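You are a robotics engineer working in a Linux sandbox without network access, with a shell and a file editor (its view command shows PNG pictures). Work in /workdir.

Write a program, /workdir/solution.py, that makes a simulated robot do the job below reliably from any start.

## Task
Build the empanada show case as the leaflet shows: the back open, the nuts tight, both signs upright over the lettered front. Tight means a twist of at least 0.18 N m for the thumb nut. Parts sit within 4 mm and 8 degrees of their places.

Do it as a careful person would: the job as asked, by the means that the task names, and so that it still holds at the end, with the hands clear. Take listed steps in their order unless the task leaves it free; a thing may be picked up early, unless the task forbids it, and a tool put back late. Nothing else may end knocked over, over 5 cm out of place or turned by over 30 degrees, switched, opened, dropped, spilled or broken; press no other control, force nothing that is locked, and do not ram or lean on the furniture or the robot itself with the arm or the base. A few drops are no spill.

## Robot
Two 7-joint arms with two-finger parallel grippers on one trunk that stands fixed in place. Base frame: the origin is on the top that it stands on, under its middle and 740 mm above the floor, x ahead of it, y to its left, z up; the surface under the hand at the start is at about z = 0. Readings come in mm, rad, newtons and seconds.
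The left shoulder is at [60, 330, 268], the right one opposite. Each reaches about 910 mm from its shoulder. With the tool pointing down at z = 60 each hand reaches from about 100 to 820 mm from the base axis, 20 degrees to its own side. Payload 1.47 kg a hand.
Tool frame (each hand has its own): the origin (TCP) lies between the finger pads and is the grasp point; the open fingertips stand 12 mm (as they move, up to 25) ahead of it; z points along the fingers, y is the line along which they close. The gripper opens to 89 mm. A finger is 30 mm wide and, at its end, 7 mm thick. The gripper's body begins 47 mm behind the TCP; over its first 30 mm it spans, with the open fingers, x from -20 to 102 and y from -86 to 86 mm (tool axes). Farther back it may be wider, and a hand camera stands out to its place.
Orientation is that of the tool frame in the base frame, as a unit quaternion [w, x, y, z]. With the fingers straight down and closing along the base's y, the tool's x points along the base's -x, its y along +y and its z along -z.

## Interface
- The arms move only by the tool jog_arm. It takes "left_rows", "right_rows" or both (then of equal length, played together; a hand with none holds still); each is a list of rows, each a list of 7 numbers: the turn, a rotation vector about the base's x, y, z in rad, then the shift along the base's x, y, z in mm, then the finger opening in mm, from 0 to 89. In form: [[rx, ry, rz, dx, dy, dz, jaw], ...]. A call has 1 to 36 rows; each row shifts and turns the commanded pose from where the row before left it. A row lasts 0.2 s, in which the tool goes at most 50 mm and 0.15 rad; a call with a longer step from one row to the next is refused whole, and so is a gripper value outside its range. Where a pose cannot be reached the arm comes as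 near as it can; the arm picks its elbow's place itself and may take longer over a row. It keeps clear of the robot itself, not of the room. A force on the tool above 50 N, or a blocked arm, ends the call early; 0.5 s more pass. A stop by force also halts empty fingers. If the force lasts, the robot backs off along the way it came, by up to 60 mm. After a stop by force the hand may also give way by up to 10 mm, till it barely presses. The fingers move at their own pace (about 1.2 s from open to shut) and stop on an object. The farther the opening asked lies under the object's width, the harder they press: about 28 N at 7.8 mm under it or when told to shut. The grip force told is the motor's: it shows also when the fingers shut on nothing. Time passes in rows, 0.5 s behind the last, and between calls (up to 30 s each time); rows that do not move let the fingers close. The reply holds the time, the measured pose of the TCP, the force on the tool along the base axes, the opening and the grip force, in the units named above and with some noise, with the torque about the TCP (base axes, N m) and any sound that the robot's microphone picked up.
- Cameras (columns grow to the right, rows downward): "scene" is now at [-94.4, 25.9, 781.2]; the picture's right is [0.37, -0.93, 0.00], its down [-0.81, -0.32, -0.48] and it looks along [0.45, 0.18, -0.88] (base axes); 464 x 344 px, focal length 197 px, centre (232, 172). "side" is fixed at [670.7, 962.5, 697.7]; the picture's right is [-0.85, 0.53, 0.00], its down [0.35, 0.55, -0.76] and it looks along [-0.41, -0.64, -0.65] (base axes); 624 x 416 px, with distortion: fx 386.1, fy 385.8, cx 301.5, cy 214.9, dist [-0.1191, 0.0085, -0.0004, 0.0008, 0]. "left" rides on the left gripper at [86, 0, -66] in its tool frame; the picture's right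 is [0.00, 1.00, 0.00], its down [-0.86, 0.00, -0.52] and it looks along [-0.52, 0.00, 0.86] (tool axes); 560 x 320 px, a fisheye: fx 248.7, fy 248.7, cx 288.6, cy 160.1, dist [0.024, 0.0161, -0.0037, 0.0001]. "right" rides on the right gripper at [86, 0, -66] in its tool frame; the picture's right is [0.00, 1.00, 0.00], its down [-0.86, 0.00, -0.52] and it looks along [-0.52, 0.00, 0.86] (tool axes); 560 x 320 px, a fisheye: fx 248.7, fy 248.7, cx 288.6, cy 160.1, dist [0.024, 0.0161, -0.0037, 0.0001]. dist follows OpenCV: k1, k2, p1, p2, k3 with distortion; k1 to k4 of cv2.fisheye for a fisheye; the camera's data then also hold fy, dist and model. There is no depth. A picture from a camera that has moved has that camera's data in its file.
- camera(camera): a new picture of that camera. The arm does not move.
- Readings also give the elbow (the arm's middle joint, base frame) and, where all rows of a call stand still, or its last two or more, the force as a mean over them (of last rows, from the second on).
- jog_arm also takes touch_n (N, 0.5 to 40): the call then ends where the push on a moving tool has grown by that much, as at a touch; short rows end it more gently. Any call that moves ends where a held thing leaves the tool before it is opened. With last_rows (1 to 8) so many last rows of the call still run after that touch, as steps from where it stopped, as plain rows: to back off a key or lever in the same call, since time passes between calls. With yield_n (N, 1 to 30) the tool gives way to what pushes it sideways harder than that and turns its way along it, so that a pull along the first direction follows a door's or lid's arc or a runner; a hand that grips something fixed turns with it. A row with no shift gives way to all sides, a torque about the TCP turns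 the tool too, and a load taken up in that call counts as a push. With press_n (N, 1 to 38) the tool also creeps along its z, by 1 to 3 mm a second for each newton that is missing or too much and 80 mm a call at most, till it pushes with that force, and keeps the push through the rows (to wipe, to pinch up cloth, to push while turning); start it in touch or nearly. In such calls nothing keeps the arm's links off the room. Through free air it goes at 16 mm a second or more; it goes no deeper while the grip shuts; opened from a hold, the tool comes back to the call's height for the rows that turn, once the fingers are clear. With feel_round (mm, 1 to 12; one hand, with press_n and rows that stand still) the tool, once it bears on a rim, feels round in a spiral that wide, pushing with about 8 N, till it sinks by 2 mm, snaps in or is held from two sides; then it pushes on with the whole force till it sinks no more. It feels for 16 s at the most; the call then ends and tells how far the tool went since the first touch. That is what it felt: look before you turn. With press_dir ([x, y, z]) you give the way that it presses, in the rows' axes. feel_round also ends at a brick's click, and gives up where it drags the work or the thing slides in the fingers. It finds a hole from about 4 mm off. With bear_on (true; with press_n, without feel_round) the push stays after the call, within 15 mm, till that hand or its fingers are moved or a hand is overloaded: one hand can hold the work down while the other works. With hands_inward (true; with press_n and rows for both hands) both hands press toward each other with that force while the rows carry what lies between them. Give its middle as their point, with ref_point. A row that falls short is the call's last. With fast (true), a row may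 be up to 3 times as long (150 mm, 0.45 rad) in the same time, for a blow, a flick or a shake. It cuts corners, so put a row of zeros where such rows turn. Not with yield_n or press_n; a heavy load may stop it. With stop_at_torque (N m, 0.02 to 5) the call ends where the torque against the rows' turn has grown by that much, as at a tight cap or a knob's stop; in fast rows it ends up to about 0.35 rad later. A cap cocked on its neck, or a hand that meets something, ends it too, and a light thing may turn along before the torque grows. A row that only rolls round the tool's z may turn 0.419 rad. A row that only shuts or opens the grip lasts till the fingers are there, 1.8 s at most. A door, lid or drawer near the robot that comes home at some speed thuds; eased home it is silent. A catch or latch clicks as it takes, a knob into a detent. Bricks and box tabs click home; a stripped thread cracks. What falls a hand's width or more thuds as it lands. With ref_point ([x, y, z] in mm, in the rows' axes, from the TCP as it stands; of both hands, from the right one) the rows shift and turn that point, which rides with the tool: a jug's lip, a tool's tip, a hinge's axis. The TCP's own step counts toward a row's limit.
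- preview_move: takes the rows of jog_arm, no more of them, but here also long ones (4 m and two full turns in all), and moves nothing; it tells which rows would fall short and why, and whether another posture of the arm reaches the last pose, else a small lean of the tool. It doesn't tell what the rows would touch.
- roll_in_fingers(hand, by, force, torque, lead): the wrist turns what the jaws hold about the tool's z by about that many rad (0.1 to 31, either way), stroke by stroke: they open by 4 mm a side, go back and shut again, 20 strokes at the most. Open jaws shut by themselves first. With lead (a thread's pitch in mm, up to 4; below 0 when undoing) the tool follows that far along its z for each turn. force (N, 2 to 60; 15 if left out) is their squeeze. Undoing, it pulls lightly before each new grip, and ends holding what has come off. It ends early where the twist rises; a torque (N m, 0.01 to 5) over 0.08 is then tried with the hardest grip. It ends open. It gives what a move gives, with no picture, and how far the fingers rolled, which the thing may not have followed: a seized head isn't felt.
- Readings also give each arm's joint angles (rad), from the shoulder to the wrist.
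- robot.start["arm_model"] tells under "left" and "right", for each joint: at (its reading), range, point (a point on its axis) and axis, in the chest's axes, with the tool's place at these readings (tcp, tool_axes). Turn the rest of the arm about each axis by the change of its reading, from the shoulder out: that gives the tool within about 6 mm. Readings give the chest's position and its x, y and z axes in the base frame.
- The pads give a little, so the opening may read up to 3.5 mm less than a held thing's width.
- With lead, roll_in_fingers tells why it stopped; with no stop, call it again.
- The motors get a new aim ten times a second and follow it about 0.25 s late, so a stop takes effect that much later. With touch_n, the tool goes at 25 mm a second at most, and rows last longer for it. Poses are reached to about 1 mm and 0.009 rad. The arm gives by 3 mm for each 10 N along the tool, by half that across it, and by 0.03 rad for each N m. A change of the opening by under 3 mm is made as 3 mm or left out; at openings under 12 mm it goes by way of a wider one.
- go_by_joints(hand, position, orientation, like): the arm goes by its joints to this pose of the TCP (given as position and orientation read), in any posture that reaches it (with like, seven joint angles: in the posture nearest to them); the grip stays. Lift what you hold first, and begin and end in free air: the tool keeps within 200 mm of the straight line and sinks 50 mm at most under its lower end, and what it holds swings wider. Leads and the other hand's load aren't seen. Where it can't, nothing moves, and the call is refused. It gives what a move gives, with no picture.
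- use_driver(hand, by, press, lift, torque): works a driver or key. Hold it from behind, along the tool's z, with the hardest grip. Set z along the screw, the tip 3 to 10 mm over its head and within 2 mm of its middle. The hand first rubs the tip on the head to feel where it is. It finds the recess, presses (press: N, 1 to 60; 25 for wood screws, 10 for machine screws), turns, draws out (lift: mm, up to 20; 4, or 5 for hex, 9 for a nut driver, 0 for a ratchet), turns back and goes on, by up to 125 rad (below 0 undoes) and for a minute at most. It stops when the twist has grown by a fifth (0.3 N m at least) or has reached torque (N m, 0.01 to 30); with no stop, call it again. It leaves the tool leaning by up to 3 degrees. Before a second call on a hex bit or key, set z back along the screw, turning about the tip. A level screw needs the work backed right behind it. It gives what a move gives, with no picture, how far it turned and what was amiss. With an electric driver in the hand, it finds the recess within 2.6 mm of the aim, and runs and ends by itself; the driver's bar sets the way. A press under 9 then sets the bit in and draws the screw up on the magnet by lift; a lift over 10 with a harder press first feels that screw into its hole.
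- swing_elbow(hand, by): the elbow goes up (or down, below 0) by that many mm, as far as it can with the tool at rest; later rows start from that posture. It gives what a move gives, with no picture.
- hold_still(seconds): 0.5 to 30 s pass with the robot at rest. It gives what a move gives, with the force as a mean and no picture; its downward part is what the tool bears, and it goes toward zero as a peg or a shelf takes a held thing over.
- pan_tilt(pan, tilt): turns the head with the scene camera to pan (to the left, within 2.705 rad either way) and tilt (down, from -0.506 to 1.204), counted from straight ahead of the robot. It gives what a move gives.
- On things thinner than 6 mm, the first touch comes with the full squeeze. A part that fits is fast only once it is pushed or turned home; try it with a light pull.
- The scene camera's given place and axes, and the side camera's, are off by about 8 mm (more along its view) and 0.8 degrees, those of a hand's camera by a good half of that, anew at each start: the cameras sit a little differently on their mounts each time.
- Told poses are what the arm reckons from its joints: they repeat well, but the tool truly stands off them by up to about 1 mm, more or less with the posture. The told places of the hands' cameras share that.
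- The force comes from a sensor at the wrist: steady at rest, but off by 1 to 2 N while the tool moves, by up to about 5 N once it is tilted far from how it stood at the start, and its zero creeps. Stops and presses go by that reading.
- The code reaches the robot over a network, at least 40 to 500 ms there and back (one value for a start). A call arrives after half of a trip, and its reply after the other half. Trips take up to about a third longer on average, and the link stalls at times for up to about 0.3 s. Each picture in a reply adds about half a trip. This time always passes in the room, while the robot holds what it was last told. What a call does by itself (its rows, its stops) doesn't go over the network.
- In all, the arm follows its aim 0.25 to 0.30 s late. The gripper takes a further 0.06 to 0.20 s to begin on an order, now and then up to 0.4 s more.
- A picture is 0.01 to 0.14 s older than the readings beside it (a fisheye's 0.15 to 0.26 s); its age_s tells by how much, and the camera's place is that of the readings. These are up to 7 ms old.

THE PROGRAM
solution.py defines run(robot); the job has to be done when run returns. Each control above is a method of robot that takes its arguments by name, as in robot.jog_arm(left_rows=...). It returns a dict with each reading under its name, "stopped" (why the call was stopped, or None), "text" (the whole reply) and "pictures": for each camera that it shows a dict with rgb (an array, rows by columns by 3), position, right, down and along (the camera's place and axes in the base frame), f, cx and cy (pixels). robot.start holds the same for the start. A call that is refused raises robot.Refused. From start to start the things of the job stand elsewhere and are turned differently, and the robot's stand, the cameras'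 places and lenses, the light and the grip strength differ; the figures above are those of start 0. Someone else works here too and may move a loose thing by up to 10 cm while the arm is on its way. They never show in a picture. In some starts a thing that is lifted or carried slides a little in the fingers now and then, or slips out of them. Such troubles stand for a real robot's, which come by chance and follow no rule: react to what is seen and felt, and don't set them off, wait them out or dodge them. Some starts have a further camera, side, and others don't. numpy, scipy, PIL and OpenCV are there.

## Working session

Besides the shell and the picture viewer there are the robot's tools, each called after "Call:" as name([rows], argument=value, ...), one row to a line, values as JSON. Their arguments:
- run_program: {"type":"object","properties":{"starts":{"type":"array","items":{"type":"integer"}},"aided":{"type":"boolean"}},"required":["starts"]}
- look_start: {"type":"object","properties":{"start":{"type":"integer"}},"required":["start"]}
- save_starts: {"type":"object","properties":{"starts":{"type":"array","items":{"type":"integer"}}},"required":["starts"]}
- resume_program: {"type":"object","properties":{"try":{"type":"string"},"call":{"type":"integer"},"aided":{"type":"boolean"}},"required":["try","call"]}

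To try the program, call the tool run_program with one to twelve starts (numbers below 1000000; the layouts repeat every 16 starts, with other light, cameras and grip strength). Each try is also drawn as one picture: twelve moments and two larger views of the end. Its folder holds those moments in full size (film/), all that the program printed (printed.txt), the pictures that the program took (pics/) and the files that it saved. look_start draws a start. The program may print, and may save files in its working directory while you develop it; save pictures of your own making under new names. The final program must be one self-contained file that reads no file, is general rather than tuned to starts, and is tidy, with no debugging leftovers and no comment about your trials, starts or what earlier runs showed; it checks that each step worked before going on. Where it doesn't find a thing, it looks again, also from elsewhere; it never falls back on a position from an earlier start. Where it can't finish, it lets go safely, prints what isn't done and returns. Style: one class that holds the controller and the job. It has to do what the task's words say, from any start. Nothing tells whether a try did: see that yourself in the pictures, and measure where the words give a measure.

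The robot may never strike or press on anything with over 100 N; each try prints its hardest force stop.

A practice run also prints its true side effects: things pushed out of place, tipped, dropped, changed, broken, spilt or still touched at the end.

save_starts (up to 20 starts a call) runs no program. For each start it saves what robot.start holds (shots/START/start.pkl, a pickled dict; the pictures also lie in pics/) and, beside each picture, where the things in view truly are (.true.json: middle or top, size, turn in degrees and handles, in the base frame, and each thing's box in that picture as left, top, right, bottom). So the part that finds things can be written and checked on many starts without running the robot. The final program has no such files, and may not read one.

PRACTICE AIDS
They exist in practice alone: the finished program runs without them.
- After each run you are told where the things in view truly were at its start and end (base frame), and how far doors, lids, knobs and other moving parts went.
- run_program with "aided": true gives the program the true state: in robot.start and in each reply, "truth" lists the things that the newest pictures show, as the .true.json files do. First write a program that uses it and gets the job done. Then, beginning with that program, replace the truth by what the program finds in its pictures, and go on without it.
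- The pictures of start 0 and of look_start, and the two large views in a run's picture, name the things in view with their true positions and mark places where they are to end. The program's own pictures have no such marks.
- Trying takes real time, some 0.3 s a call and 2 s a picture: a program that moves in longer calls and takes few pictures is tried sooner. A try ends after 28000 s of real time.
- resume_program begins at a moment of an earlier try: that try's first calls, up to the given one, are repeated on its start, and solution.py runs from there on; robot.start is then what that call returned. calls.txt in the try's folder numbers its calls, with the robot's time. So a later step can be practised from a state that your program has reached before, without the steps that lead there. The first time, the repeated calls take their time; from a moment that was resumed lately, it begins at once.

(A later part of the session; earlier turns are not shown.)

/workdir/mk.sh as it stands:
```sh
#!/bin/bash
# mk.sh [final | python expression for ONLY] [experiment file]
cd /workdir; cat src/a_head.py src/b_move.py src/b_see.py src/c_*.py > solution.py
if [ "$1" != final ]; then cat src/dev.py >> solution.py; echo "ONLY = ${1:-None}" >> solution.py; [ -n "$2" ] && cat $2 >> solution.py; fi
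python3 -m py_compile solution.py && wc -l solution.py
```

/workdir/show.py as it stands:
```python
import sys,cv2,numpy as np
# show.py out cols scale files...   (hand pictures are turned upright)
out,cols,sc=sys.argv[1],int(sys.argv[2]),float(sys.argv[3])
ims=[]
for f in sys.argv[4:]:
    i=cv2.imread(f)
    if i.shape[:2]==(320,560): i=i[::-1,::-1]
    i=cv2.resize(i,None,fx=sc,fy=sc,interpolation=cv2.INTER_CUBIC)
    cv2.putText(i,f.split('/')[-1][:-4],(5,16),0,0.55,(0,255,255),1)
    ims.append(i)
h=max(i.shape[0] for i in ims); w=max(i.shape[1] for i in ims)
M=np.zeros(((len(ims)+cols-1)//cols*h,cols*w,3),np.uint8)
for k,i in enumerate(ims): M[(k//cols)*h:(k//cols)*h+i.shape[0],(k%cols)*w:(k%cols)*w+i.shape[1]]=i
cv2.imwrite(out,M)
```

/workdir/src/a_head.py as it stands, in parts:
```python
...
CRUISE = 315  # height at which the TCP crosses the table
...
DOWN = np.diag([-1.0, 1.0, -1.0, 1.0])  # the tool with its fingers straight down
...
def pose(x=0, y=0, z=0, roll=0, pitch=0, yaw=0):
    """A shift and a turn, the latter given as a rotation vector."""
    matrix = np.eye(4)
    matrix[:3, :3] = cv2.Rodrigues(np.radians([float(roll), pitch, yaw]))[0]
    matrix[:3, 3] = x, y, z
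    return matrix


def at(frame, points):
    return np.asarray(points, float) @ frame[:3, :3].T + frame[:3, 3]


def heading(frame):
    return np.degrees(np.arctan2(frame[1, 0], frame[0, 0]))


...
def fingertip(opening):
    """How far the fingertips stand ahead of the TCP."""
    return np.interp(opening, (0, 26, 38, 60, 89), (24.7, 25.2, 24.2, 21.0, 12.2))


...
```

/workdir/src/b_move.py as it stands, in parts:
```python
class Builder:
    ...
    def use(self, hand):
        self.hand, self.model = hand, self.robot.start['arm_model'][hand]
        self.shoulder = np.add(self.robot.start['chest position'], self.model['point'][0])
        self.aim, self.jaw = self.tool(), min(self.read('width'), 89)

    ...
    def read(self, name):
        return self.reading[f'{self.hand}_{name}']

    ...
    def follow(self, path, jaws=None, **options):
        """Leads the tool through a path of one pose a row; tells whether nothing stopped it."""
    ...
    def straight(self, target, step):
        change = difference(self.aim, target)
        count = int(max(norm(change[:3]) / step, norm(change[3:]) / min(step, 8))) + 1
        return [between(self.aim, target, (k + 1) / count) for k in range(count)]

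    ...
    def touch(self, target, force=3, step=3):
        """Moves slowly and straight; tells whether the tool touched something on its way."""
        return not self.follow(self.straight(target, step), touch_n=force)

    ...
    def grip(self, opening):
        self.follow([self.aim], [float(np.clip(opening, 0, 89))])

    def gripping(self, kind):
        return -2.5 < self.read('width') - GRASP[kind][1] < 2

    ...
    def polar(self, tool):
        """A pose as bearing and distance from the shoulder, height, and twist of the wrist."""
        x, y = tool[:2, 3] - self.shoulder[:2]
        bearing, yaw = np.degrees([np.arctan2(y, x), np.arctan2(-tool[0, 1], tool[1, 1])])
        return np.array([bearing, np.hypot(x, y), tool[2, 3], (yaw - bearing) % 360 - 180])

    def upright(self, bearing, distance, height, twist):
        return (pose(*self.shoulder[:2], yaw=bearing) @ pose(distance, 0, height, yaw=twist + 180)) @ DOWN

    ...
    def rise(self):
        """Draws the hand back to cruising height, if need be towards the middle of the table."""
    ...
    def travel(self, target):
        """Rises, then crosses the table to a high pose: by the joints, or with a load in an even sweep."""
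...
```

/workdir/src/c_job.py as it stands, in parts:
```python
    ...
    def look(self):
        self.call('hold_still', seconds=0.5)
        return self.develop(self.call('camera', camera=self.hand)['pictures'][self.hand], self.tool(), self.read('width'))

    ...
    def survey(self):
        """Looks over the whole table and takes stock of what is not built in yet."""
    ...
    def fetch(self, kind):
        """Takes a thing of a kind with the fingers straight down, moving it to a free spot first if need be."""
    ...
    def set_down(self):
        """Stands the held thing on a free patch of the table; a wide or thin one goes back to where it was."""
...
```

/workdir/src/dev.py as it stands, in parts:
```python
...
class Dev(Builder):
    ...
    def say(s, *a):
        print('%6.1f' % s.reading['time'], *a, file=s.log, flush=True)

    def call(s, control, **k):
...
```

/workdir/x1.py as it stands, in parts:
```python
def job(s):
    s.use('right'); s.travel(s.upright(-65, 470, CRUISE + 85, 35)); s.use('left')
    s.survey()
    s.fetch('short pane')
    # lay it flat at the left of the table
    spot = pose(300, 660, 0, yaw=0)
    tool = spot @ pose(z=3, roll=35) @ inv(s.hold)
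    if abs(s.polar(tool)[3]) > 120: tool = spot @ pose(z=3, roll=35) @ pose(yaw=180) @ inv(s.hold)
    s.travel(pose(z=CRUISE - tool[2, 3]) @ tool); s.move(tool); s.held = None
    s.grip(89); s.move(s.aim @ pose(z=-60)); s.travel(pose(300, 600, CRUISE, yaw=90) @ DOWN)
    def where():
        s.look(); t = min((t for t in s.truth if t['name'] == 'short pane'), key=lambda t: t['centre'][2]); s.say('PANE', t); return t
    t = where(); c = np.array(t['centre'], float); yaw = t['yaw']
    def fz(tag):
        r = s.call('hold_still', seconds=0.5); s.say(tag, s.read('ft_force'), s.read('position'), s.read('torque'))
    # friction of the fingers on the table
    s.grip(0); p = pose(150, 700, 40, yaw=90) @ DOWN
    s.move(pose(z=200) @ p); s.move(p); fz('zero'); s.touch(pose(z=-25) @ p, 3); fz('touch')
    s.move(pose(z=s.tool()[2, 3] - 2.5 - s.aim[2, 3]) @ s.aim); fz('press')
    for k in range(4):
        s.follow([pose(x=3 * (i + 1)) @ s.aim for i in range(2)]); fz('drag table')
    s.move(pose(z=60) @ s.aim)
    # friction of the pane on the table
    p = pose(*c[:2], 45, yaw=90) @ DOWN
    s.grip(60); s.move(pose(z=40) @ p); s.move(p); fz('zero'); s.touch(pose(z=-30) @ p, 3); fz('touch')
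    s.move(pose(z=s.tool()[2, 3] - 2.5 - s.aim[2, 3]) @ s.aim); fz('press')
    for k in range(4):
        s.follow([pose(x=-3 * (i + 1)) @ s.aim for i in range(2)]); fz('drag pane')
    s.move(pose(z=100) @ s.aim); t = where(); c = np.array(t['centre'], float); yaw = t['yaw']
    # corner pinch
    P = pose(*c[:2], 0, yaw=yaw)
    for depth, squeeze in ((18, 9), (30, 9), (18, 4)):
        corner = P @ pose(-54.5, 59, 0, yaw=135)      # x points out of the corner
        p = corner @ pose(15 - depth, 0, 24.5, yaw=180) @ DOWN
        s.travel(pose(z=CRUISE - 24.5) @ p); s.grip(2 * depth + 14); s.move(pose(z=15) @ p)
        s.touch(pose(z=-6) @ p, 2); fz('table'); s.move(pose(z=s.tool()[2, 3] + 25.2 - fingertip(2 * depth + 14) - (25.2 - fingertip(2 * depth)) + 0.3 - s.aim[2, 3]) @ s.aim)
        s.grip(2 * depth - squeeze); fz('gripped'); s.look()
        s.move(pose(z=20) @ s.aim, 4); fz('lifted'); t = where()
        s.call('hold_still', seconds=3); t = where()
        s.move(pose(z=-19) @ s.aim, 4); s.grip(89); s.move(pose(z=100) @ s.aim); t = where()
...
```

Call:
run_program(starts=[0], aided=true)

```text
start 0: the program ran to its end; ended at 128 s after 63 calls; force stops 1, the hardest at 56 N; side effects: none; picture: runs/020_start0/film.png
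truly, at the start (base frame, mm): show case base middle [400.0, 195.0, 84.0], turned -93.0 degrees; tea light middle [331.0, 29.0, 8.0], turned -100.0 degrees; tea light middle [449.0, 29.0, 8.0], turned -87.0 degrees; warming tray middle [391.0, -110.0, 10.0], turned -112.0 degrees; slotted post middle [130.0, -38.0, 68.0], turned -79.0 degrees; slotted post middle [141.0, -97.0, 68.0], turned -79.0 degrees; slotted post middle [152.0, -156.0, 68.0], turned -79.0 degrees; slotted post middle [164.0, -215.0, 68.0], turned -79.0 degrees; long pane middle [208.0, 504.0, 67.0], turned -121.0 degrees; short pane middle [146.0, 488.0, 67.0], turned -121.0 degrees; short pane middle [154.0, 589.0, 67.0], turned -121.0 degrees; show case roof middle [456.0, 511.0, 17.0], turned -103.0 degrees; black flavour sign middle [189.0, 78.0, 30.0], turned -63.0 degrees; yellow flavour sign middle [232.0, 100.0, 30.0], turned -63.0 degrees; thumb nut middle [102.0, 246.0, 7.0], turned -112.0 degrees; thumb nut middle [252.0, 221.0, 7.0], turned -89.0 degrees
truly, at the end (base frame, mm): show case base middle [400.0, 195.0, 84.0], turned -93.0 degrees; tea light middle [331.0, 29.0, 8.0], turned -100.0 degrees; tea light middle [449.0, 29.0, 8.0], turned -87.0 degrees; warming tray middle [391.0, -110.0, 10.0], turned -112.0 degrees; slotted post middle [130.0, -38.0, 68.0], turned -79.0 degrees; slotted post middle [141.0, -97.0, 68.0], turned -79.0 degrees; slotted post middle [152.0, -156.0, 68.0], turned -79.0 degrees; slotted post middle [164.0, -215.0, 68.0], turned -79.0 degrees; long pane middle [208.0, 504.0, 67.0], turned -121.0 degrees; short pane middle [301.0, 640.0, 16.0], turned 172.0 degrees; short pane middle [153.0, 590.0, 67.0], turned -121.0 degrees; show case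 roof middle [456.0, 511.0, 17.0], turned -103.0 degrees; black flavour sign middle [189.0, 78.0, 30.0], turned -63.0 degrees; yellow flavour sign middle [232.0, 100.0, 30.0], turned -63.0 degrees; thumb nut middle [102.0, 246.0, 7.0], turned -112.0 degrees; thumb nut middle [252.0, 221.0, 7.0], turned -89.0 degrees
Traceback (most recent call last):
  File "solution.py", line 1236, in job
    s.move(pose(z=200) @ p); s.move(p); fz('zero'); s.touch(pose(z=-25) @ p, 3); fz('touch')
                             ~~~~~~^^^
  File "solution.py", line 342, in move
    raise Trouble('the hand met something')
<run_path>.Trouble: the hand met something

built 0
end 127.9 []
```

```bash
cd /workdir && ./lg runs/020_start0/log.txt | tail -12 | cut -c1-300; ls runs/020_start0 | tail -22 | tr '\n' ' '; python3 show.py v/a.png 2 1.5 $(ls runs/020_start0/v*.png | tail -1) runs/020_start0/v000.png
```

```text
 125.0 5 [150.4 700.1 239.9] tw-166 w 0.0 F [-0.1 0. 0. ] T [-0.01,-0.02,0.0]
 126.9 6 [151. 699.2 54.3] tw-167 w 0.0 F [-5.6 -8.5 31.5] T [-2.32,-0.65,-0.46]
 127.9 1 [151.1 700.2 54.6] tw-167 w 0.0 F [-0.6 0.2 0.6] T [0.01,-0.09,-0.02] stop 1: the force on the tool passed its limit at 56 N (the readings are from after the stop)
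 127.9 PRINT Traceback (most recent call last):
 File "solution.py",line 1236,in job
 s.move(pose(z=200) @ p); s.move(p); fz('zero'); s.touch(pose(z=-25) @ p,3); fz('touch')
 ~~~~~~^^^
 File "solution.py",line 342,in move
 raise Trouble('the hand met something')
<run_path>.Trouble: the hand met something

 127.9 END
calls.txt film film.png log.pkl log.txt pics printed.txt solution.py v000.png v001.png v002.png v003.png v004.png v005.png v006.png v007.png v008.png v009.png v010.png v011.png v012.png v013.png 
```

View /workdir/v/a.png

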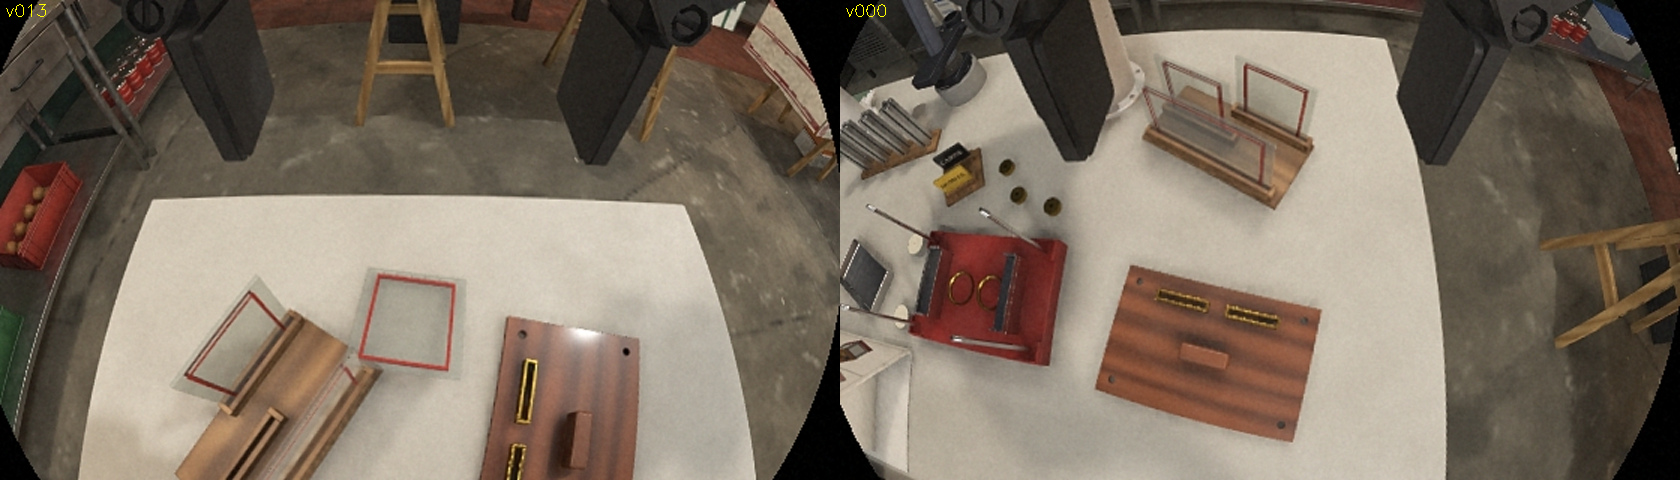

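```bash
cd /workdir && sed -i 's/pose(300, 660, 0, yaw=0)/pose(320, 655, 0, yaw=180)/; s/pose(150, 700, 40, yaw=90)/pose(450, 720, 40, yaw=90)/' x1.py && ./mk.sh None x1.py
```

```text
1264 solution.py
```

Call:
run_program(starts=[0], aided=true)

```text
start 0: the program ran to its end; ended at 169 s after 98 calls; force stops 0; side effects: none; picture: runs/021_start0/film.png
truly, at the start (base frame, mm): show case base middle [400.0, 195.0, 84.0], turned -93.0 degrees; tea light middle [331.0, 29.0, 8.0], turned -100.0 degrees; tea light middle [449.0, 29.0, 8.0], turned -87.0 degrees; warming tray middle [391.0, -110.0, 10.0], turned -112.0 degrees; slotted post middle [130.0, -38.0, 68.0], turned -79.0 degrees; slotted post middle [141.0, -97.0, 68.0], turned -79.0 degrees; slotted post middle [152.0, -156.0, 68.0], turned -79.0 degrees; slotted post middle [164.0, -215.0, 68.0], turned -79.0 degrees; long pane middle [208.0, 504.0, 67.0], turned -121.0 degrees; short pane middle [146.0, 488.0, 67.0], turned -121.0 degrees; short pane middle [154.0, 589.0, 67.0], turned -121.0 degrees; show case roof middle [456.0, 511.0, 17.0], turned -103.0 degrees; black flavour sign middle [189.0, 78.0, 30.0], turned -63.0 degrees; yellow flavour sign middle [232.0, 100.0, 30.0], turned -63.0 degrees; thumb nut middle [102.0, 246.0, 7.0], turned -112.0 degrees; thumb nut middle [252.0, 221.0, 7.0], turned -89.0 degrees
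truly, at the end (base frame, mm): show case base middle [400.0, 195.0, 84.0], turned -93.0 degrees; tea light middle [331.0, 29.0, 8.0], turned -100.0 degrees; tea light middle [449.0, 29.0, 8.0], turned -87.0 degrees; warming tray middle [391.0, -110.0, 10.0], turned -112.0 degrees; slotted post middle [130.0, -38.0, 68.0], turned -79.0 degrees; slotted post middle [141.0, -97.0, 68.0], turned -79.0 degrees; slotted post middle [152.0, -156.0, 68.0], turned -79.0 degrees; slotted post middle [164.0, -215.0, 68.0], turned -79.0 degrees; long pane middle [209.0, 503.0, 67.0], turned -121.0 degrees; short pane middle [297.0, 690.0, 2.0], turned 180.0 degrees; short pane middle [155.0, 588.0, 67.0], turned -121.0 degrees; show case roof middle [456.0, 511.0, 17.0], turned -103.0 degrees; black flavour sign middle [189.0, 78.0, 30.0], turned -63.0 degrees; yellow flavour sign middle [232.0, 100.0, 30.0], turned -63.0 degrees; thumb nut middle [102.0, 246.0, 7.0], turned -112.0 degrees; thumb nut middle [252.0, 221.0, 7.0], turned -89.0 degrees
Traceback (most recent call last):
  File "solution.py", line 1247, in job
    s.move(pose(z=100) @ s.aim); t = where(); c = np.array(t['centre'], float); yaw = t['yaw']
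    ~~~~~~^^^^^^^^^^^^^^^^^^^^^
  File "solution.py", line 342, in move
    raise Trouble('the hand met something')
<run_path>.Trouble: the hand met something

built 0
end 168.9 []
```

```bash
cd /workdir && ./lg runs/021_start0/log.txt | awk '/PANE/{f=1} f' | grep -E "PANE|zero|touch|press|drag|table|gripped|lifted|PRINT| w [0-9.]* F.*(left|stop)" | sed -E "s/'(box|handles|size)[^]]*\]+//g" | cut -c1-190
```

```text
 121.9 PANE {'name': 'short pane','centre': [320.0,692.0,2.0],,'yaw': 180.0,'tilt': 90,'foot_top_z': [0.0,4.0]}
 129.0 zero [0.1,0.0,0.1] [449.8,720.2,40.5] [-0.01,0.01,0.0]
 131.2 9 t3 [449.9 720.3 24.2] tw-135 w 0.0 F [-0.1 -0.2 0.4] T [-0.01,0.03,0.0] stop 8: TOUCH
 132.4 touch [0.1,-0.2,0.4] [450.0,720.3,24.2] [-0.01,0.04,0.01]
 135.2 press [-2.2,-1.5,8.4] [450.0,720.4,24.1] [-0.11,0.07,-0.01]
 137.4 drag table [-5.2,-0.9,9.5] [454.1,722.0,24.2] [-0.13,0.12,-0.06]
 139.5 drag table [-4.6,-0.5,8.6] [460.5,722.5,24.0] [-0.13,0.16,-0.07]
 141.7 drag table [-5.2,-0.5,10.0] [466.2,722.2,24.0] [-0.14,0.17,-0.07]
 143.8 drag table [-5.6,-0.6,9.5] [472.3,722.4,24.1] [-0.09,0.1,-0.08]
 152.6 zero [0.2,-0.1,0.0] [320.3,692.2,45.7] [0.0,0.02,0.0]
 155.2 11 t3 [320.4 692.6 25. ] tw-144 w 60.0 F [-0.1 0.2 0.1] T [-0.04,-0.01,-0.01] stop 10: TOUCH
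 156.4 touch [0.1,-0.2,0.2] [320.4,692.7,25.0] [0.0,-0.01,-0.01]
 159.2 press [-1.4,-1.1,9.1] [321.0,693.2,24.7] [-0.16,0.1,-0.08]
 161.4 drag pane [0.6,0.7,8.1] [315.6,693.7,24.6] [-0.12,0.04,0.03]
 163.6 drag pane [2.5,0.2,7.7] [310.6,693.7,24.4] [-0.11,-0.05,0.02]
 165.7 drag pane [2.8,-0.1,7.8] [305.2,693.6,24.7] [-0.11,-0.04,0.04]
 167.9 drag pane [2.3,-0.2,6.6] [298.3,693.0,24.4] [-0.08,-0.07,0.03]
 168.9 3 [295.4 691.1 87. ] tw-147 w 60.0 F [0. -0.1 -0.4] T [-0.01,0.0,0.0] stop 3: the held thing left the tool
 168.9 PRINT Traceback (most recent call last):
```

```bash
cd /workdir && python3 - <<'E'
s=open('x1.py').read()
a=s.index("    # friction of the fingers"); b=s.index("    # corner pinch")
s=s[:a]+"""    mv = s.move
    def move(*a):
        try: mv(*a)
        except Trouble as e: s.say('PRINT', e); mv(*a)
    s.move = move
"""+s[b:]
s=s.replace("((18, 9), (30, 9), (18, 4))","((18, 9), (30, 9), (18, 4), (8, 9))")
open('x1.py','w').write(s)
E
./mk.sh None x1.py
```

```text
1255 solution.py
```

Call:
run_program(starts=[0], aided=true)

```text
start 0: the program ran to its end; ended at 257 s after 168 calls; force stops 0; side effects: none; picture: runs/022_start0/film.png
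truly, at the start (base frame, mm): show case base middle [400.0, 195.0, 84.0], turned -93.0 degrees; tea light middle [331.0, 29.0, 8.0], turned -100.0 degrees; tea light middle [449.0, 29.0, 8.0], turned -87.0 degrees; warming tray middle [391.0, -110.0, 10.0], turned -112.0 degrees; slotted post middle [130.0, -38.0, 68.0], turned -79.0 degrees; slotted post middle [141.0, -97.0, 68.0], turned -79.0 degrees; slotted post middle [152.0, -156.0, 68.0], turned -79.0 degrees; slotted post middle [164.0, -215.0, 68.0], turned -79.0 degrees; long pane middle [208.0, 504.0, 67.0], turned -121.0 degrees; short pane middle [146.0, 488.0, 67.0], turned -121.0 degrees; short pane middle [154.0, 589.0, 67.0], turned -121.0 degrees; show case roof middle [456.0, 511.0, 17.0], turned -103.0 degrees; black flavour sign middle [189.0, 78.0, 30.0], turned -63.0 degrees; yellow flavour sign middle [232.0, 100.0, 30.0], turned -63.0 degrees; thumb nut middle [102.0, 246.0, 7.0], turned -112.0 degrees; thumb nut middle [252.0, 221.0, 7.0], turned -89.0 degrees
truly, at the end (base frame, mm): show case base middle [400.0, 195.0, 84.0], turned -93.0 degrees; tea light middle [331.0, 29.0, 8.0], turned -100.0 degrees; tea light middle [449.0, 29.0, 8.0], turned -87.0 degrees; warming tray middle [391.0, -110.0, 10.0], turned -112.0 degrees; slotted post middle [130.0, -38.0, 68.0], turned -79.0 degrees; slotted post middle [141.0, -97.0, 68.0], turned -79.0 degrees; slotted post middle [152.0, -156.0, 68.0], turned -79.0 degrees; slotted post middle [164.0, -215.0, 68.0], turned -79.0 degrees; long pane middle [209.0, 503.0, 67.0], turned -121.0 degrees; short pane middle [307.0, 704.0, 2.0], turned -180.0 degrees; short pane middle [155.0, 588.0, 67.0], turned -121.0 degrees; show case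 roof middle [456.0, 511.0, 17.0], turned -103.0 degrees; black flavour sign middle [189.0, 78.0, 30.0], turned -63.0 degrees; yellow flavour sign middle [232.0, 100.0, 30.0], turned -63.0 degrees; thumb nut middle [102.0, 246.0, 7.0], turned -112.0 degrees; thumb nut middle [252.0, 221.0, 7.0], turned -89.0 degrees
built 0
end 256.8 []
```

```bash
cd /workdir && ./lg runs/022_start0/log.txt | awk '/PANE/{f=1} f' | grep -v go_b | sed -E "s/'(box|handles|size)[^]]*\]+//g" | cut -c1-170 | head -70
```

```text
 121.2 PANE {'name': 'short pane','centre': [320.0,692.0,2.0],,'yaw': -180.0,'tilt': 90,'foot_top_z': [0.0,4.0]}
 124.7 1 [372.1 635.6 314.8] tw-89 w 50.0 F [0.3 0.3 0. ] T [-0.06,0.05,0.0]
 126.9 7 [371.8 635.2 39. ] tw-89 w 50.0 F [-0.1 -0.3 -0.4] T [0.02,0.0,0.01]
 129.2 8 t2 [372.3 635.1 22.6] tw-89 w 50.0 F [0.1 0.2 0.4] T [-0.04,0.01,0.0] stop 8: TOUCH
 130.4 table [-0.1,0.3,0.4] [372.3,635.1,22.6] [-0.07,-0.02,0.0]
 131.2 1 [372.5 635.1 25. ] tw-89 w 50.0 F [0. 0.1 0. ] T [-0.04,-0.01,0.0]
 132.7 1 [372.5 635.1 25.1] tw-89 w 26.8 F [0. -0.1 0.4] T [-0.04,0.01,0.0]
 133.8 gripped [0.2,-0.1,0.5] [372.5,635.1,25.1] [-0.03,0.02,-0.01]
 137.0 6 [372.4 635. 44.4] tw-89 w 26.8 F [-0.2 -0.1 -0.1] T [-0.01,-0.03,-0.01]
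 138.1 lifted [0.1,0.1,-0.1] [372.6,635.1,44.5] [-0.03,0.01,-0.01]
 139.2 PANE {'name': 'short pane','centre': [317.0,695.0,2.0],,'yaw': -180.0,'tilt': 90,'foot_top_z': [0.0,4.0]}
 144.1 PANE {'name': 'short pane','centre': [317.0,695.0,2.0],,'yaw': -180.0,'tilt': 90,'foot_top_z': [0.0,4.0]}
 145.9 5 [372.4 635.5 25.5] tw-89 w 26.8 F [0.1 -0.2 -0.2] T [0.01,0.02,0.0]
 147.8 1 [372.5 635.4 25.3] tw-89 w 88.4 F [0. 0.1 -0.3] T [-0.03,-0.01,0.0]
 149.0 3 [372. 634.9 125.7] tw-89 w 88.4 F [0.4 0.2 -0.1] T [-0.05,0.06,0.0]
 150.1 PANE {'name': 'short pane','centre': [316.0,695.0,2.0],,'yaw': -180.0,'tilt': 90,'foot_top_z': [0.0,4.0]}
 152.0 5 [371.4 634.8 314.6] tw-89 w 88.4 F [-0.1 -0.2 -0.5] T [0.01,-0.01,0.0]
 154.2 1 [360. 647. 314.6] tw-91 w 74.4 F [0.5 -0.1 -0.1] T [0.0,0.07,-0.01]
 156.2 7 [359.7 647.3 39.8] tw-91 w 74.4 F [0.3 0.2 0.1] T [-0.03,0.05,0.0]
 158.5 8 t2 [359.4 646.6 18.3] tw-91 w 74.4 F [0.2 0. -0.1] T [-0.02,0.02,0.01]
 159.6 table [0.1,0.0,-0.2] [359.4,646.7,18.6] [-0.02,0.02,0.0]
 160.4 1 [359.3 646.6 23. ] tw-91 w 74.4 F [-0.4 0.2 -0.2] T [-0.05,-0.06,-0.01]
 161.7 1 [360. 646.9 24.1] tw-91 w 51.6 F [-0.1 0.1 2.4] T [0.01,-0.06,0.0]
 162.8 gripped [0.0,0.2,0.0] [359.9,646.9,23.0] [-0.04,0.0,0.0]
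 166.0 6 [359.5 646.5 42.9] tw-91 w 51.2 F [-0.2 -0.1 -0.2] T [-0.01,-0.04,0.0]
 167.1 lifted [-0.3,-0.2,-0.1] [359.5,646.5,42.7] [0.01,-0.05,0.0]
 168.2 PANE {'name': 'short pane','centre': [312.0,699.0,2.0],,'yaw': -180.0,'tilt': 90,'foot_top_z': [0.0,4.0]}
 173.1 PANE {'name': 'short pane','centre': [312.0,699.0,2.0],,'yaw': -180.0,'tilt': 90,'foot_top_z': [0.0,4.0]}
 175.0 5 [359.9 646.9 23.8] tw-91 w 51.2 F [0.1 0.1 -0.1] T [-0.03,0.0,0.0]
 176.4 1 [359.9 646.9 23.8] tw-91 w 88.8 F [0.2 0.2 -0.1] T [-0.05,0.02,0.0]
 177.7 3 [359.2 646.1 123.2] tw-91 w 88.8 F [-0.3 -0.2 -0.1] T [0.01,-0.03,0.0]
 178.8 PANE {'name': 'short pane','centre': [312.0,699.0,2.0],,'yaw': -180.0,'tilt': 90,'foot_top_z': [0.0,4.0]}
 180.6 5 [359.5 646.5 314.9] tw-91 w 88.8 F [0.3 -0.3 -0.2] T [0.03,0.03,0.01]
 183.0 1 [364.2 641.9 314.8] tw-91 w 50.0 F [0.3 0.1 -0.1] T [-0.03,0.04,-0.01]
 185.1 7 [364.8 642.4 39.7] tw-90 w 50.0 F [0.2 0. -0.4] T [-0.01,0.02,0.01]
 187.4 8 t2 [364.7 642.3 22.9] tw-90 w 50.0 F [0.1 0. 0.9] T [0.0,0.01,-0.01] stop 8: TOUCH
 188.6 table [-0.2,0.2,0.4] [364.7,642.3,22.9] [-0.04,-0.03,0.0]
 189.5 1 [364.8 642.2 24.9] tw-90 w 50.0 F [0.1 -0.4 -0.1] T [0.04,0.01,0.0]
 190.7 1 [364.7 642.2 24.8] tw-90 w 32.0 F [0.1 -0.3 0. ] T [0.03,0.0,0.0]
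 191.8 gripped [0.0,-0.2,-0.1] [364.7,642.2,24.8] [0.01,-0.01,0.0]
 194.9 6 [364.3 642. 44.1] tw-91 w 32.0 F [0.1 -0.2 0.1] T [0.02,0.01,0.0]
 196.1 lifted [0.0,-0.3,0.2] [364.3,642.0,44.0] [0.03,0.0,-0.01]
 197.2 PANE {'name': 'short pane','centre': [311.0,700.0,2.0],,'yaw': -180.0,'tilt': 90,'foot_top_z': [0.0,4.0]}
 202.1 PANE {'name': 'short pane','centre': [311.0,700.0,2.0],,'yaw': -180.0,'tilt': 90,'foot_top_z': [0.0,4.0]}
 203.9 5 [364.3 642.3 26.5] tw-91 w 32.0 F [-0.1 -0.1 2.1] T [0.0,-0.04,0.0]
 205.6 1 [364. 642. 25.1] tw-91 w 88.4 F [-0.2 0.1 -0.1] T [-0.03,-0.03,0.0]
 206.8 3 [364. 642.2 125.6] tw-91 w 88.4 F [-0.1 -0.4 -0.4] T [0.04,-0.01,-0.01]
 207.9 PANE {'name': 'short pane','centre': [310.0,701.0,2.0],,'yaw': -180.0,'tilt': 90,'foot_top_z': [0.0,4.0]}
 209.8 5 [363.7 641.8 314.2] tw-91 w 88.4 F [0. -0.2 -0.3] T [0.01,0.01,0.0]
 212.4 1 [369.6 636.9 315.1] tw-90 w 30.0 F [-0.2 -0.3 0. ] T [0.03,-0.02,0.0]
 214.5 7 [369.7 637.3 39.1] tw-90 w 30.0 F [0.2 0. -0.2] T [0.01,0.02,0.0]
 216.6 8 t2 [369.1 637.4 24.9] tw-90 w 30.0 F [0.3 0. 0.3] T [-0.01,0.04,0.0] stop 7: TOUCH
 217.9 table [0.3,-0.3,0.0] [369.1,637.4,24.9] [0.03,0.04,0.01]
 218.8 1 [369.1 637.4 24.9] tw-90 w 30.0 F [0.5 -0.1 0.3] T [-0.01,0.06,0.01]
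 220.2 1 [369.2 637.4 25.1] tw-90 w 7.6 F [0.2 -0.2 -0.1] T [0.0,0.03,0.0]
 221.3 gripped [0.5,-0.3,0.2] [369.2,637.5,25.2] [0.02,0.07,0.0]
 224.5 6 [369.7 637.2 45. ] tw-90 w 7.6 F [-0.2 -0.3 -0.1] T [0.04,-0.03,0.0]
 225.6 lifted [-0.1,-0.2,-0.3] [369.6,637.1,44.7] [0.02,-0.01,0.0]
 226.7 PANE {'name': 'short pane','centre': [307.0,704.0,2.0],,'yaw': 180.0,'tilt': 90,'foot_top_z': [0.0,4.0]}
 231.6 PANE {'name': 'short pane','centre': [307.0,704.0,2.0],,'yaw': 180.0,'tilt': 90,'foot_top_z': [0.0,4.0]}
 233.4 5 [369.5 637.1 26.2] tw-90 w 7.6 F [0. -0.3 -0.1] T [0.03,0.01,0.0]
 235.5 1 [369.5 637.1 26.2] tw-90 w 88.8 F [0.1 -0.4 0. ] T [0.04,0.03,0.0]
 236.7 3 [369.1 636.7 126.5] tw-90 w 88.8 F [-0.1 0.3 0.1] T [-0.07,-0.02,0.0]
 237.8 PANE {'name': 'short pane','centre': [307.0,704.0,2.0],,'yaw': -180.0,'tilt': 90,'foot_top_z': [0.0,4.0]}
 239.8 5 [369.1 636.5 314.2] tw-90 w 88.8 F [0.2 -0.3 -0.3] T [0.04,0.04,-0.01]
 256.8 END
```

```bash
cd /workdir && cat > x2.py <<'E'

def job(s):
    s.use('right'); s.travel(s.upright(-65, 470, CRUISE + 85, 35)); s.use('left')
    s.survey()
    s.fetch('long pane')
    rack = None
    def where(kind):
        s.look(); t = min((t for t in s.truth if t['name'] == kind), key=lambda t: t['centre'][2]); s.say('PANE', t['centre'], t['yaw'], t['tilt']); return t
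    def fz(tag):
        r = s.call('hold_still', seconds=0.5); s.say(tag, s.read('ft_force'), s.read('position'), s.read('torque'))
    rack = [t for t in s.loose if t.kind == 'pane rack'][0]
    # station: the rack's end that faces the table's left edge; x points outward, y along the stop
    st = max((rack.where @ pose(yaw=a) @ pose(109) for a in (0, 180)), key=lambda p: p[1, 3])
    st = st @ pose(y=-45 if (st @ pose(y=-45))[0, 3] > st[0, 3] else 45)
    s.say('station', st[:3, 3], heading(st))
    def topple():
        spot = st @ pose(8, 0, 0, yaw=90) @ pose(z=3, roll=25)
        tool = min((spot @ pose(yaw=a) @ inv(s.hold) for a in (0, 180)), key=lambda t: abs(s.polar(t)[3]))
        s.travel(pose(z=CRUISE - tool[2, 3]) @ tool); s.move(tool); th = s.held; s.held = None
        s.grip(89); s.follow(s.straight(s.aim @ pose(z=-60), 20)); s.rise(); return th
    for mode, hh in (('press', 0), ('stiff', 0), ('press', 1), ('stiff', 1), ('three', 0), ('stiff2', 0)):
        if s.held: th = topple()
        t = where('long pane'); c = at(inv(st), t['centre']); s.say('MODE', mode, hh, c)
        gap, lean = 30, 15
        flip = min((0, 180), key=lambda a: abs(s.polar(st @ pose(100, 0, 100, yaw=90 + a) @ DOWN)[3]))
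        def posed(u, z, lean=lean):   # pose of the tool with the outer finger's inner corner at (u, z)
            return st @ pose(u, 0, z, pitch=lean) @ pose(-gap / 2, 0, fingertip(gap), yaw=90 + flip) @ DOWN
        def corner(tool): return at(inv(st) @ tool @ inv(DOWN) @ pose(yaw=-90 - flip), [gap / 2, 0, -fingertip(gap)])
        u = c[0] + 59 + 15
        s.travel(pose(z=200) @ posed(u, 30)); s.grip(gap); s.move(posed(u, 15))
        s.touch(posed(u, -3), 2, 2); z0 = corner(s.tool())[2]; s.say('table at', z0)
        z = z0 + 0.4 + hh
        s.move(posed(u, z)); hit = s.touch(posed(100, z), 3, 3); u0 = corner(s.tool()); s.say('stop at', hit, u0)
        h = 2.2 + hh
        def P(a, squeeze=0):
            a = np.radians(a); L = 118 - squeeze
            return posed(u0[0] - 118 + (4 - h) * np.sin(a) + L * np.cos(a), z - h + L * np.sin(a) + h * np.cos(a))
        d = lambda a: (st[:3, :3] @ [-np.cos(np.radians(a)), 0, -np.sin(np.radians(a))]).tolist()
        if mode == 'press':
            s.follow([P(0)] * 3 + [P(a) for a in np.linspace(3, 90, 30)], press_n=4, press_dir=d(45))
        elif mode == 'three':
            for k in range(3):
                s.follow([s.aim] * (3 if k == 0 else 1) + [P(30 * k + a) @ inv(P(30 * k)) @ s.aim for a in np.linspace(3, 30, 10)], press_n=4, press_dir=d(30 * k + 15), bear_on=True); s.say('at', corner(s.tool()))
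        else:
            q = 1.0 if mode == 'stiff' else 2
            for k in range(3):
                s.follow([P(0, q)] * 2 * (k == 0) + [P(30 * k + a, q) for a in np.linspace(3, 30, 10)]); s.say('at', corner(s.tool()))
        s.say('top', corner(s.tool()), 'wanted', corner(P(90))); where('long pane')
        if mode in ('press', 'three'):
            c = corner(s.tool()); s.follow([posed(corner(P(90))[0], c[2] - 0.7)])
        c = corner(s.tool())
        s.follow([posed(c[0], c[2] + k) for k in (1, 2, 4, 8)]); t = where('long pane')
        if t['tilt'] < 10:
            spot = st @ pose(corner(P(90))[0], at(inv(st), t['centre'])[1], 0, yaw=90 + flip)
            s.follow(s.straight(spot @ pose(z=150) @ DOWN, 10)); s.move(spot @ pose(z=105) @ DOWN, 10); s.grip(0)
            s.held, s.hold = th, inv(pose(z=105) @ DOWN); s.say('GRIPPED', s.gripping('long pane'))
        s.follow(s.straight(pose(z=100) @ s.aim, 20)); s.rise()
Dev.run = job
E
./mk.sh None x2.py
```

```text
1275 solution.py
```

Call:
run_program(starts=[0], aided=true)

```text
start 0: the program ran to its end; ended at 277 s after 164 calls; force stops 0; side effects: none; picture: runs/023_start0/film.png
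truly, at the start (base frame, mm): show case base middle [400.0, 195.0, 84.0], turned -93.0 degrees; tea light middle [331.0, 29.0, 8.0], turned -100.0 degrees; tea light middle [449.0, 29.0, 8.0], turned -87.0 degrees; warming tray middle [391.0, -110.0, 10.0], turned -112.0 degrees; slotted post middle [130.0, -38.0, 68.0], turned -79.0 degrees; slotted post middle [141.0, -97.0, 68.0], turned -79.0 degrees; slotted post middle [152.0, -156.0, 68.0], turned -79.0 degrees; slotted post middle [164.0, -215.0, 68.0], turned -79.0 degrees; long pane middle [208.0, 504.0, 67.0], turned -121.0 degrees; short pane middle [146.0, 488.0, 67.0], turned -121.0 degrees; short pane middle [154.0, 589.0, 67.0], turned -121.0 degrees; show case roof middle [456.0, 511.0, 17.0], turned -103.0 degrees; black flavour sign middle [189.0, 78.0, 30.0], turned -63.0 degrees; yellow flavour sign middle [232.0, 100.0, 30.0], turned -63.0 degrees; thumb nut middle [102.0, 246.0, 7.0], turned -112.0 degrees; thumb nut middle [252.0, 221.0, 7.0], turned -89.0 degrees
truly, at the end (base frame, mm): show case base middle [400.0, 195.0, 84.0], turned -93.0 degrees; tea light middle [331.0, 29.0, 8.0], turned -100.0 degrees; tea light middle [449.0, 29.0, 8.0], turned -87.0 degrees; warming tray middle [391.0, -110.0, 10.0], turned -112.0 degrees; slotted post middle [130.0, -38.0, 68.0], turned -79.0 degrees; slotted post middle [141.0, -97.0, 68.0], turned -79.0 degrees; slotted post middle [152.0, -156.0, 68.0], turned -79.0 degrees; slotted post middle [164.0, -215.0, 68.0], turned -79.0 degrees; long pane middle [283.0, 628.0, 2.0], turned 148.0 degrees; short pane middle [132.0, 471.0, 67.0], turned -122.0 degrees; short pane middle [142.0, 571.0, 67.0], turned -122.0 degrees; show case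 roof middle [456.0, 511.0, 17.0], turned -103.0 degrees; black flavour sign middle [189.0, 78.0, 30.0], turned -63.0 degrees; yellow flavour sign middle [232.0, 100.0, 30.0], turned -63.0 degrees; thumb nut middle [102.0, 246.0, 7.0], turned -112.0 degrees; thumb nut middle [252.0, 221.0, 7.0], turned -89.0 degrees
built 0
end 277.1 []
```

```bash
cd /workdir && ./lg runs/023_start0/log.txt | awk '/station/{f=1} f' | grep -E "^ *[0-9.]* [a-zA-Z]|press|stop|heard" | grep -v go_b | cut -c1-230 | head -90
```

```text
 106.9 station [265. 596.7 0. ] 58.94960578337127
 118.8 PANE [297.0,652.0,2.0] 149.0 90
 118.8 MODE press 0 [63.9 1.1 2. ]
 126.5 10 t2 [332.2 708.6 29.3] tw-85 w 30.4 F [-0.5 -0.1 0.8] T [-0.03,-0.05,0.03] stop 10: TOUCH
 126.5 table at 1.3669099130924458
 130.8 stop at False [99.9 -0.3 2.2]
 138.0 33 {'press_n': 4,'press_dir': [-0.3647198743786694,-0.6057882577544794,-0.7071067811865475]} [229.4 538.4 102.2] tw-82 w 30.4 F [0.1 -0.2 -0.2] T [0.0,0.02,-0.01]
 138.0 top [-60.3 0.4 74.3] wanted [-16.3 0. 117.6]
 139.1 PANE [284.0,630.0,2.0] 148.0 90
 142.7 PANE [284.0,630.0,2.0] 148.0 90
 147.1 PANE [284.0,630.0,2.0] 148.0 90
 147.1 MODE stiff 0 [38.3 0.9 2. ]
 153.8 10 t2 [318.7 686.1 29.1] tw-85 w 30.4 F [0.2 -0.1 0.8] T [-0.01,0.04,0.0] stop 10: TOUCH
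 153.8 table at 1.1937003448571488
 156.4 stop at False [100. -0.4 1.3]
 159.4 at [83.5 -0. 59.8]
 162.1 at [41.8 0.3 101.9]
 164.8 at [-15.9 -0. 116.4]
 164.8 top [-15.9 -0. 116.4] wanted [-16.2 0. 117.4]
 165.9 PANE [284.0,630.0,2.0] 148.0 90
 168.6 PANE [284.0,630.0,2.0] 148.0 90
 172.8 PANE [284.0,630.0,2.0] 148.0 90
 172.8 MODE press 1 [38.3 0.9 2. ]
 179.7 10 t2 [318.8 685.9 29.1] tw-85 w 30.4 F [0.1 -0.4 0.6] T [0.03,0.03,0.0] stop 10: TOUCH
 179.7 table at 1.1937003448571488
 182.2 stop at False [100.4 -0.3 2.4]
 189.6 33 {'press_n': 4,'press_dir': [-0.3647198743786694,-0.6057882577544794,-0.7071067811865475]} [228.7 536.5 99.9] tw-82 w 30.4 F [0. -0.2 0.1] T [0.02,0.0,-0.01]
 189.6 top [-62.3 0. 72. ] wanted [-16.8 0. 117.4]
 190.7 PANE [283.0,629.0,2.0] 148.0 90
 194.3 PANE [283.0,629.0,2.0] 148.0 90
 198.7 PANE [283.0,629.0,2.0] 148.0 90
 198.7 MODE stiff 1 [36.9 1.3 2. ]
 205.5 10 t2 [318.2 685.2 29.2] tw-85 w 30.4 F [-0.2 -0.4 0.9] T [0.01,-0.02,0.01] stop 10: TOUCH
 205.5 table at 1.2937003448571467
 207.9 stop at False [100. -0.2 2.4]
 211.0 at [83.2 0.2 60.1]
 213.7 at [41.6 -0.2 102.3]
 216.3 at [-16.8 -0. 116.5]
 216.3 top [-16.8 -0. 116.5] wanted [-17.2 -0. 117.5]
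 217.4 PANE [283.0,629.0,2.0] 148.0 90
 220.2 PANE [283.0,629.0,2.0] 148.0 90
 224.3 PANE [283.0,629.0,2.0] 148.0 90
 224.3 MODE three 0 [36.9 1.3 2. ]
 231.3 10 t2 [318.2 684.7 29.2] tw-85 w 30.4 F [-0.1 -0.4 0.5] T [0.03,0.01,0.0] stop 10: TOUCH
 231.3 table at 1.2937003448571467
 233.7 stop at False [100.1 -0.2 1.4]
 236.9 13 {'press_n': 4,'press_dir': [-0.4982166136663315,-0.8275221494069344,-0.25881904510252074],'bear_on': True} [293.6 644.4 82.3] tw-84 w 30.4 F [0.1 0. 0. ] T [-0.01,0.03,-0.01]
 236.9 at [63.7 0.1 54.4]
 239.8 11 {'press_n': 4,'press_dir': [-0.3647198743786694,-0.6057882577544794,-0.7071067811865475],'bear_on': True} [263.2 594.5 109.4] tw-84 w 30.4 F [0.1 -0.1 0. ] T [0.01,0.02,-0.01]
 239.8 at [5.2 0.4 81.5]
 242.6 11 {'press_n': 4,'press_dir': [-0.13349673928766218,-0.2217338916524549,-0.9659258262890683],'bear_on': True} [230.6 538.7 105.9] tw-82 w 30.4 F [0.1 -0.2 0. ] T [0.02,0.02,-0.01]
 242.6 at [-59.4 -0.5 78. ]
 242.6 top [-59.4 -0.5 78. ] wanted [-16.1 0. 117.5]
 243.7 PANE [283.0,628.0,2.0] 148.0 90
 247.3 PANE [283.0,628.0,2.0] 148.0 90
 252.6 PANE [283.0,628.0,2.0] 148.0 90
 252.6 MODE stiff2 0 [36.1 0.7 2. ]
 259.4 10 t2 [317.8 684.2 29.2] tw-85 w 30.4 F [-0.1 -0.4 0.8] T [0.04,-0.01,0.0] stop 10: TOUCH
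 259.4 table at 1.2937003448571467
 261.8 stop at False [99.9 -0.4 1.4]
 264.9 at [82.5 -0.6 59.4]
 267.5 at [41.2 0.4 100.7]
 270.2 at [-16.7 -0.1 115.2]
 270.2 top [-16.7 -0.1 115.2] wanted [-16.3 0. 117.5]
 271.3 PANE [283.0,628.0,2.0] 148.0 90
 274.0 PANE [283.0,628.0,2.0] 148.0 90
 277.1 END
```

```bash
cd /workdir && cat > x2.py <<'E'

def job(s):
    s.use('right'); s.travel(s.upright(-65, 470, CRUISE + 85, 35)); s.use('left')
    s.survey()
    s.fetch('roof'); s.held.where = pose(y=130) @ s.held.where; s.set_down()
    def where(kind):
        s.look(); t = min((t for t in s.truth if t['name'] == kind), key=lambda t: abs(t['centre'][0] - 400)); s.say('PANE', t['centre'], t['yaw'], t['tilt']); return t
    st = s.case @ pose(yaw=180) @ pose(120)
    s.say('station', st[:3, 3], heading(st))
    def topple():
        spot = st @ pose(8, 0, 0, yaw=90) @ pose(z=3, roll=25)
        tool = min((spot @ pose(yaw=a) @ inv(s.hold) for a in (0, 180)), key=lambda t: abs(s.polar(t)[3]))
        s.travel(pose(z=CRUISE - tool[2, 3]) @ tool); s.move(tool); th = s.held; s.held = None
        s.grip(89); s.follow(s.straight(s.aim @ pose(z=-60), 20)); s.rise(); return th
    s.fetch('long pane'); kind = 'long pane'
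    for mode, hh, th1, lean1 in (('press', 0, 75, 55), ('stiff', 0, 75, 55), ('press', 1, 75, 55), ('stiff2', 0, 75, 55), ('press', 0, 80, 45), ('press', 0, 65, 65)):
        if s.held: th = topple()
        t = where(kind); c = at(inv(st), t['centre']); s.say('MODE', mode, hh, th1, lean1, c)
        gap = 30
        flip = min((0, 180), key=lambda a: abs(s.polar(st @ pose(100, 0, 100, yaw=90 + a) @ DOWN)[3]))
        def posed(u, z, lean=15):   # pose of the tool with the outer finger's inner corner at (u, z)
            return st @ pose(u, c[1], z, pitch=lean) @ pose(-gap / 2, 0, fingertip(gap), yaw=90 + flip) @ DOWN
        def corner(tool): return at(inv(st) @ tool @ inv(DOWN) @ pose(yaw=-90 - flip), [gap / 2, 0, -fingertip(gap)])
        u = c[0] + 59 + 15
        s.travel(pose(z=200) @ posed(u, 30)); s.grip(gap); s.move(posed(u, 15))
        s.touch(posed(u, -3), 2, 2); z0 = corner(s.tool())[2]; s.say('table at', z0)
        z = z0 + 0.4 + hh
        s.move(posed(u, z)); hit = s.touch(posed(112, z), 2.5, 3); u0 = corner(s.tool()); s.say('stop at', hit, u0)
        h = 2 + hh
        def P(a, squeeze=0, lean=None):
            lean = 15 + (lean1 - 15) * a / th1 if lean is None else lean
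            a = np.radians(a); L = 118 - squeeze
            return posed(u0[0] - 118 + (4 - h) * np.sin(a) + L * np.cos(a), z - h + L * np.sin(a) + h * np.cos(a), lean)
        d = lambda a: (st[:3, :3] @ [-np.cos(np.radians(a)), 0, -np.sin(np.radians(a))]).tolist()
        if mode == 'press':
            s.follow([P(0)] * 4 + [P(a) for a in np.linspace(0, 50, 18)], press_n=4, press_dir=d(25), bear_on=True); s.say('at', corner(s.tool()), corner(P(50))); where(kind)
            s.follow([P(a, 1) for a in np.linspace(50, th1, 9)])
        else:
            q = 1.0 if mode == 'stiff' else 2
            s.follow([P(0, q)] * 2 + [P(a, q) for a in np.linspace(0, 50, 18)]); s.say('at', corner(s.tool()), corner(P(50))); where(kind)
            s.follow([P(a, q) for a in np.linspace(50, th1, 9)])
        s.say('top', corner(s.tool()), 'wanted', corner(P(th1))); where(kind)
        s.say('pushed', s.touch(P(th1 - 4, 30), 15, 3)); where(kind)
        hold = inv(pose(z=105, yaw=flip) @ DOWN)
        tool = st @ pose(u0[0] - 118 + 2, c[1], z - h + 1, pitch=30) @ pose(yaw=90) @ inv(hold)
        s.follow(s.straight(tool, 5)); where(kind); s.grip(0); s.say('GRIPPED', s.gripping(kind))
        if s.gripping(kind): s.held, s.hold = th, hold
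        s.follow(s.straight(s.aim @ pose(z=-30), 10)); s.rise(); s.look()
Dev.run = job
E
./mk.sh None x2.py
```

```text
1266 solution.py
```

Call:
run_program(starts=[0], aided=true)

```text
start 0: the program ran to its end; ended at 348 s after 231 calls; force stops 0; side effects: none; picture: runs/024_start0/film.png
truly, at the start (base frame, mm): show case base middle [400.0, 195.0, 84.0], turned -93.0 degrees; tea light middle [331.0, 29.0, 8.0], turned -100.0 degrees; tea light middle [449.0, 29.0, 8.0], turned -87.0 degrees; warming tray middle [391.0, -110.0, 10.0], turned -112.0 degrees; slotted post middle [130.0, -38.0, 68.0], turned -79.0 degrees; slotted post middle [141.0, -97.0, 68.0], turned -79.0 degrees; slotted post middle [152.0, -156.0, 68.0], turned -79.0 degrees; slotted post middle [164.0, -215.0, 68.0], turned -79.0 degrees; long pane middle [208.0, 504.0, 67.0], turned -121.0 degrees; short pane middle [146.0, 488.0, 67.0], turned -121.0 degrees; short pane middle [154.0, 589.0, 67.0], turned -121.0 degrees; show case roof middle [456.0, 511.0, 17.0], turned -103.0 degrees; black flavour sign middle [189.0, 78.0, 30.0], turned -63.0 degrees; yellow flavour sign middle [232.0, 100.0, 30.0], turned -63.0 degrees; thumb nut middle [102.0, 246.0, 7.0], turned -112.0 degrees; thumb nut middle [252.0, 221.0, 7.0], turned -89.0 degrees
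truly, at the end (base frame, mm): show case base middle [399.0, 193.0, 84.0], turned -93.0 degrees; tea light middle [331.0, 29.0, 8.0], turned -100.0 degrees; tea light middle [449.0, 29.0, 8.0], turned -87.0 degrees; warming tray middle [391.0, -110.0, 10.0], turned -112.0 degrees; slotted post middle [130.0, -38.0, 68.0], turned -79.0 degrees; slotted post middle [141.0, -97.0, 68.0], turned -79.0 degrees; slotted post middle [152.0, -156.0, 68.0], turned -79.0 degrees; slotted post middle [164.0, -215.0, 68.0], turned -79.0 degrees; long pane middle [403.0, 372.0, 2.0], turned 177.0 degrees; short pane middle [146.0, 488.0, 67.0], turned -121.0 degrees; short pane middle [154.0, 588.0, 67.0], turned -121.0 degrees; show case roof middle [455.0, 641.0, 17.0], turned -103.0 degrees; black flavour sign middle [189.0, 78.0, 30.0], turned -63.0 degrees; yellow flavour sign middle [232.0, 100.0, 30.0], turned -63.0 degrees; thumb nut middle [102.0, 246.0, 7.0], turned -112.0 degrees; thumb nut middle [252.0, 221.0, 7.0], turned -89.0 degrees
built 0
end 347.8 []
```

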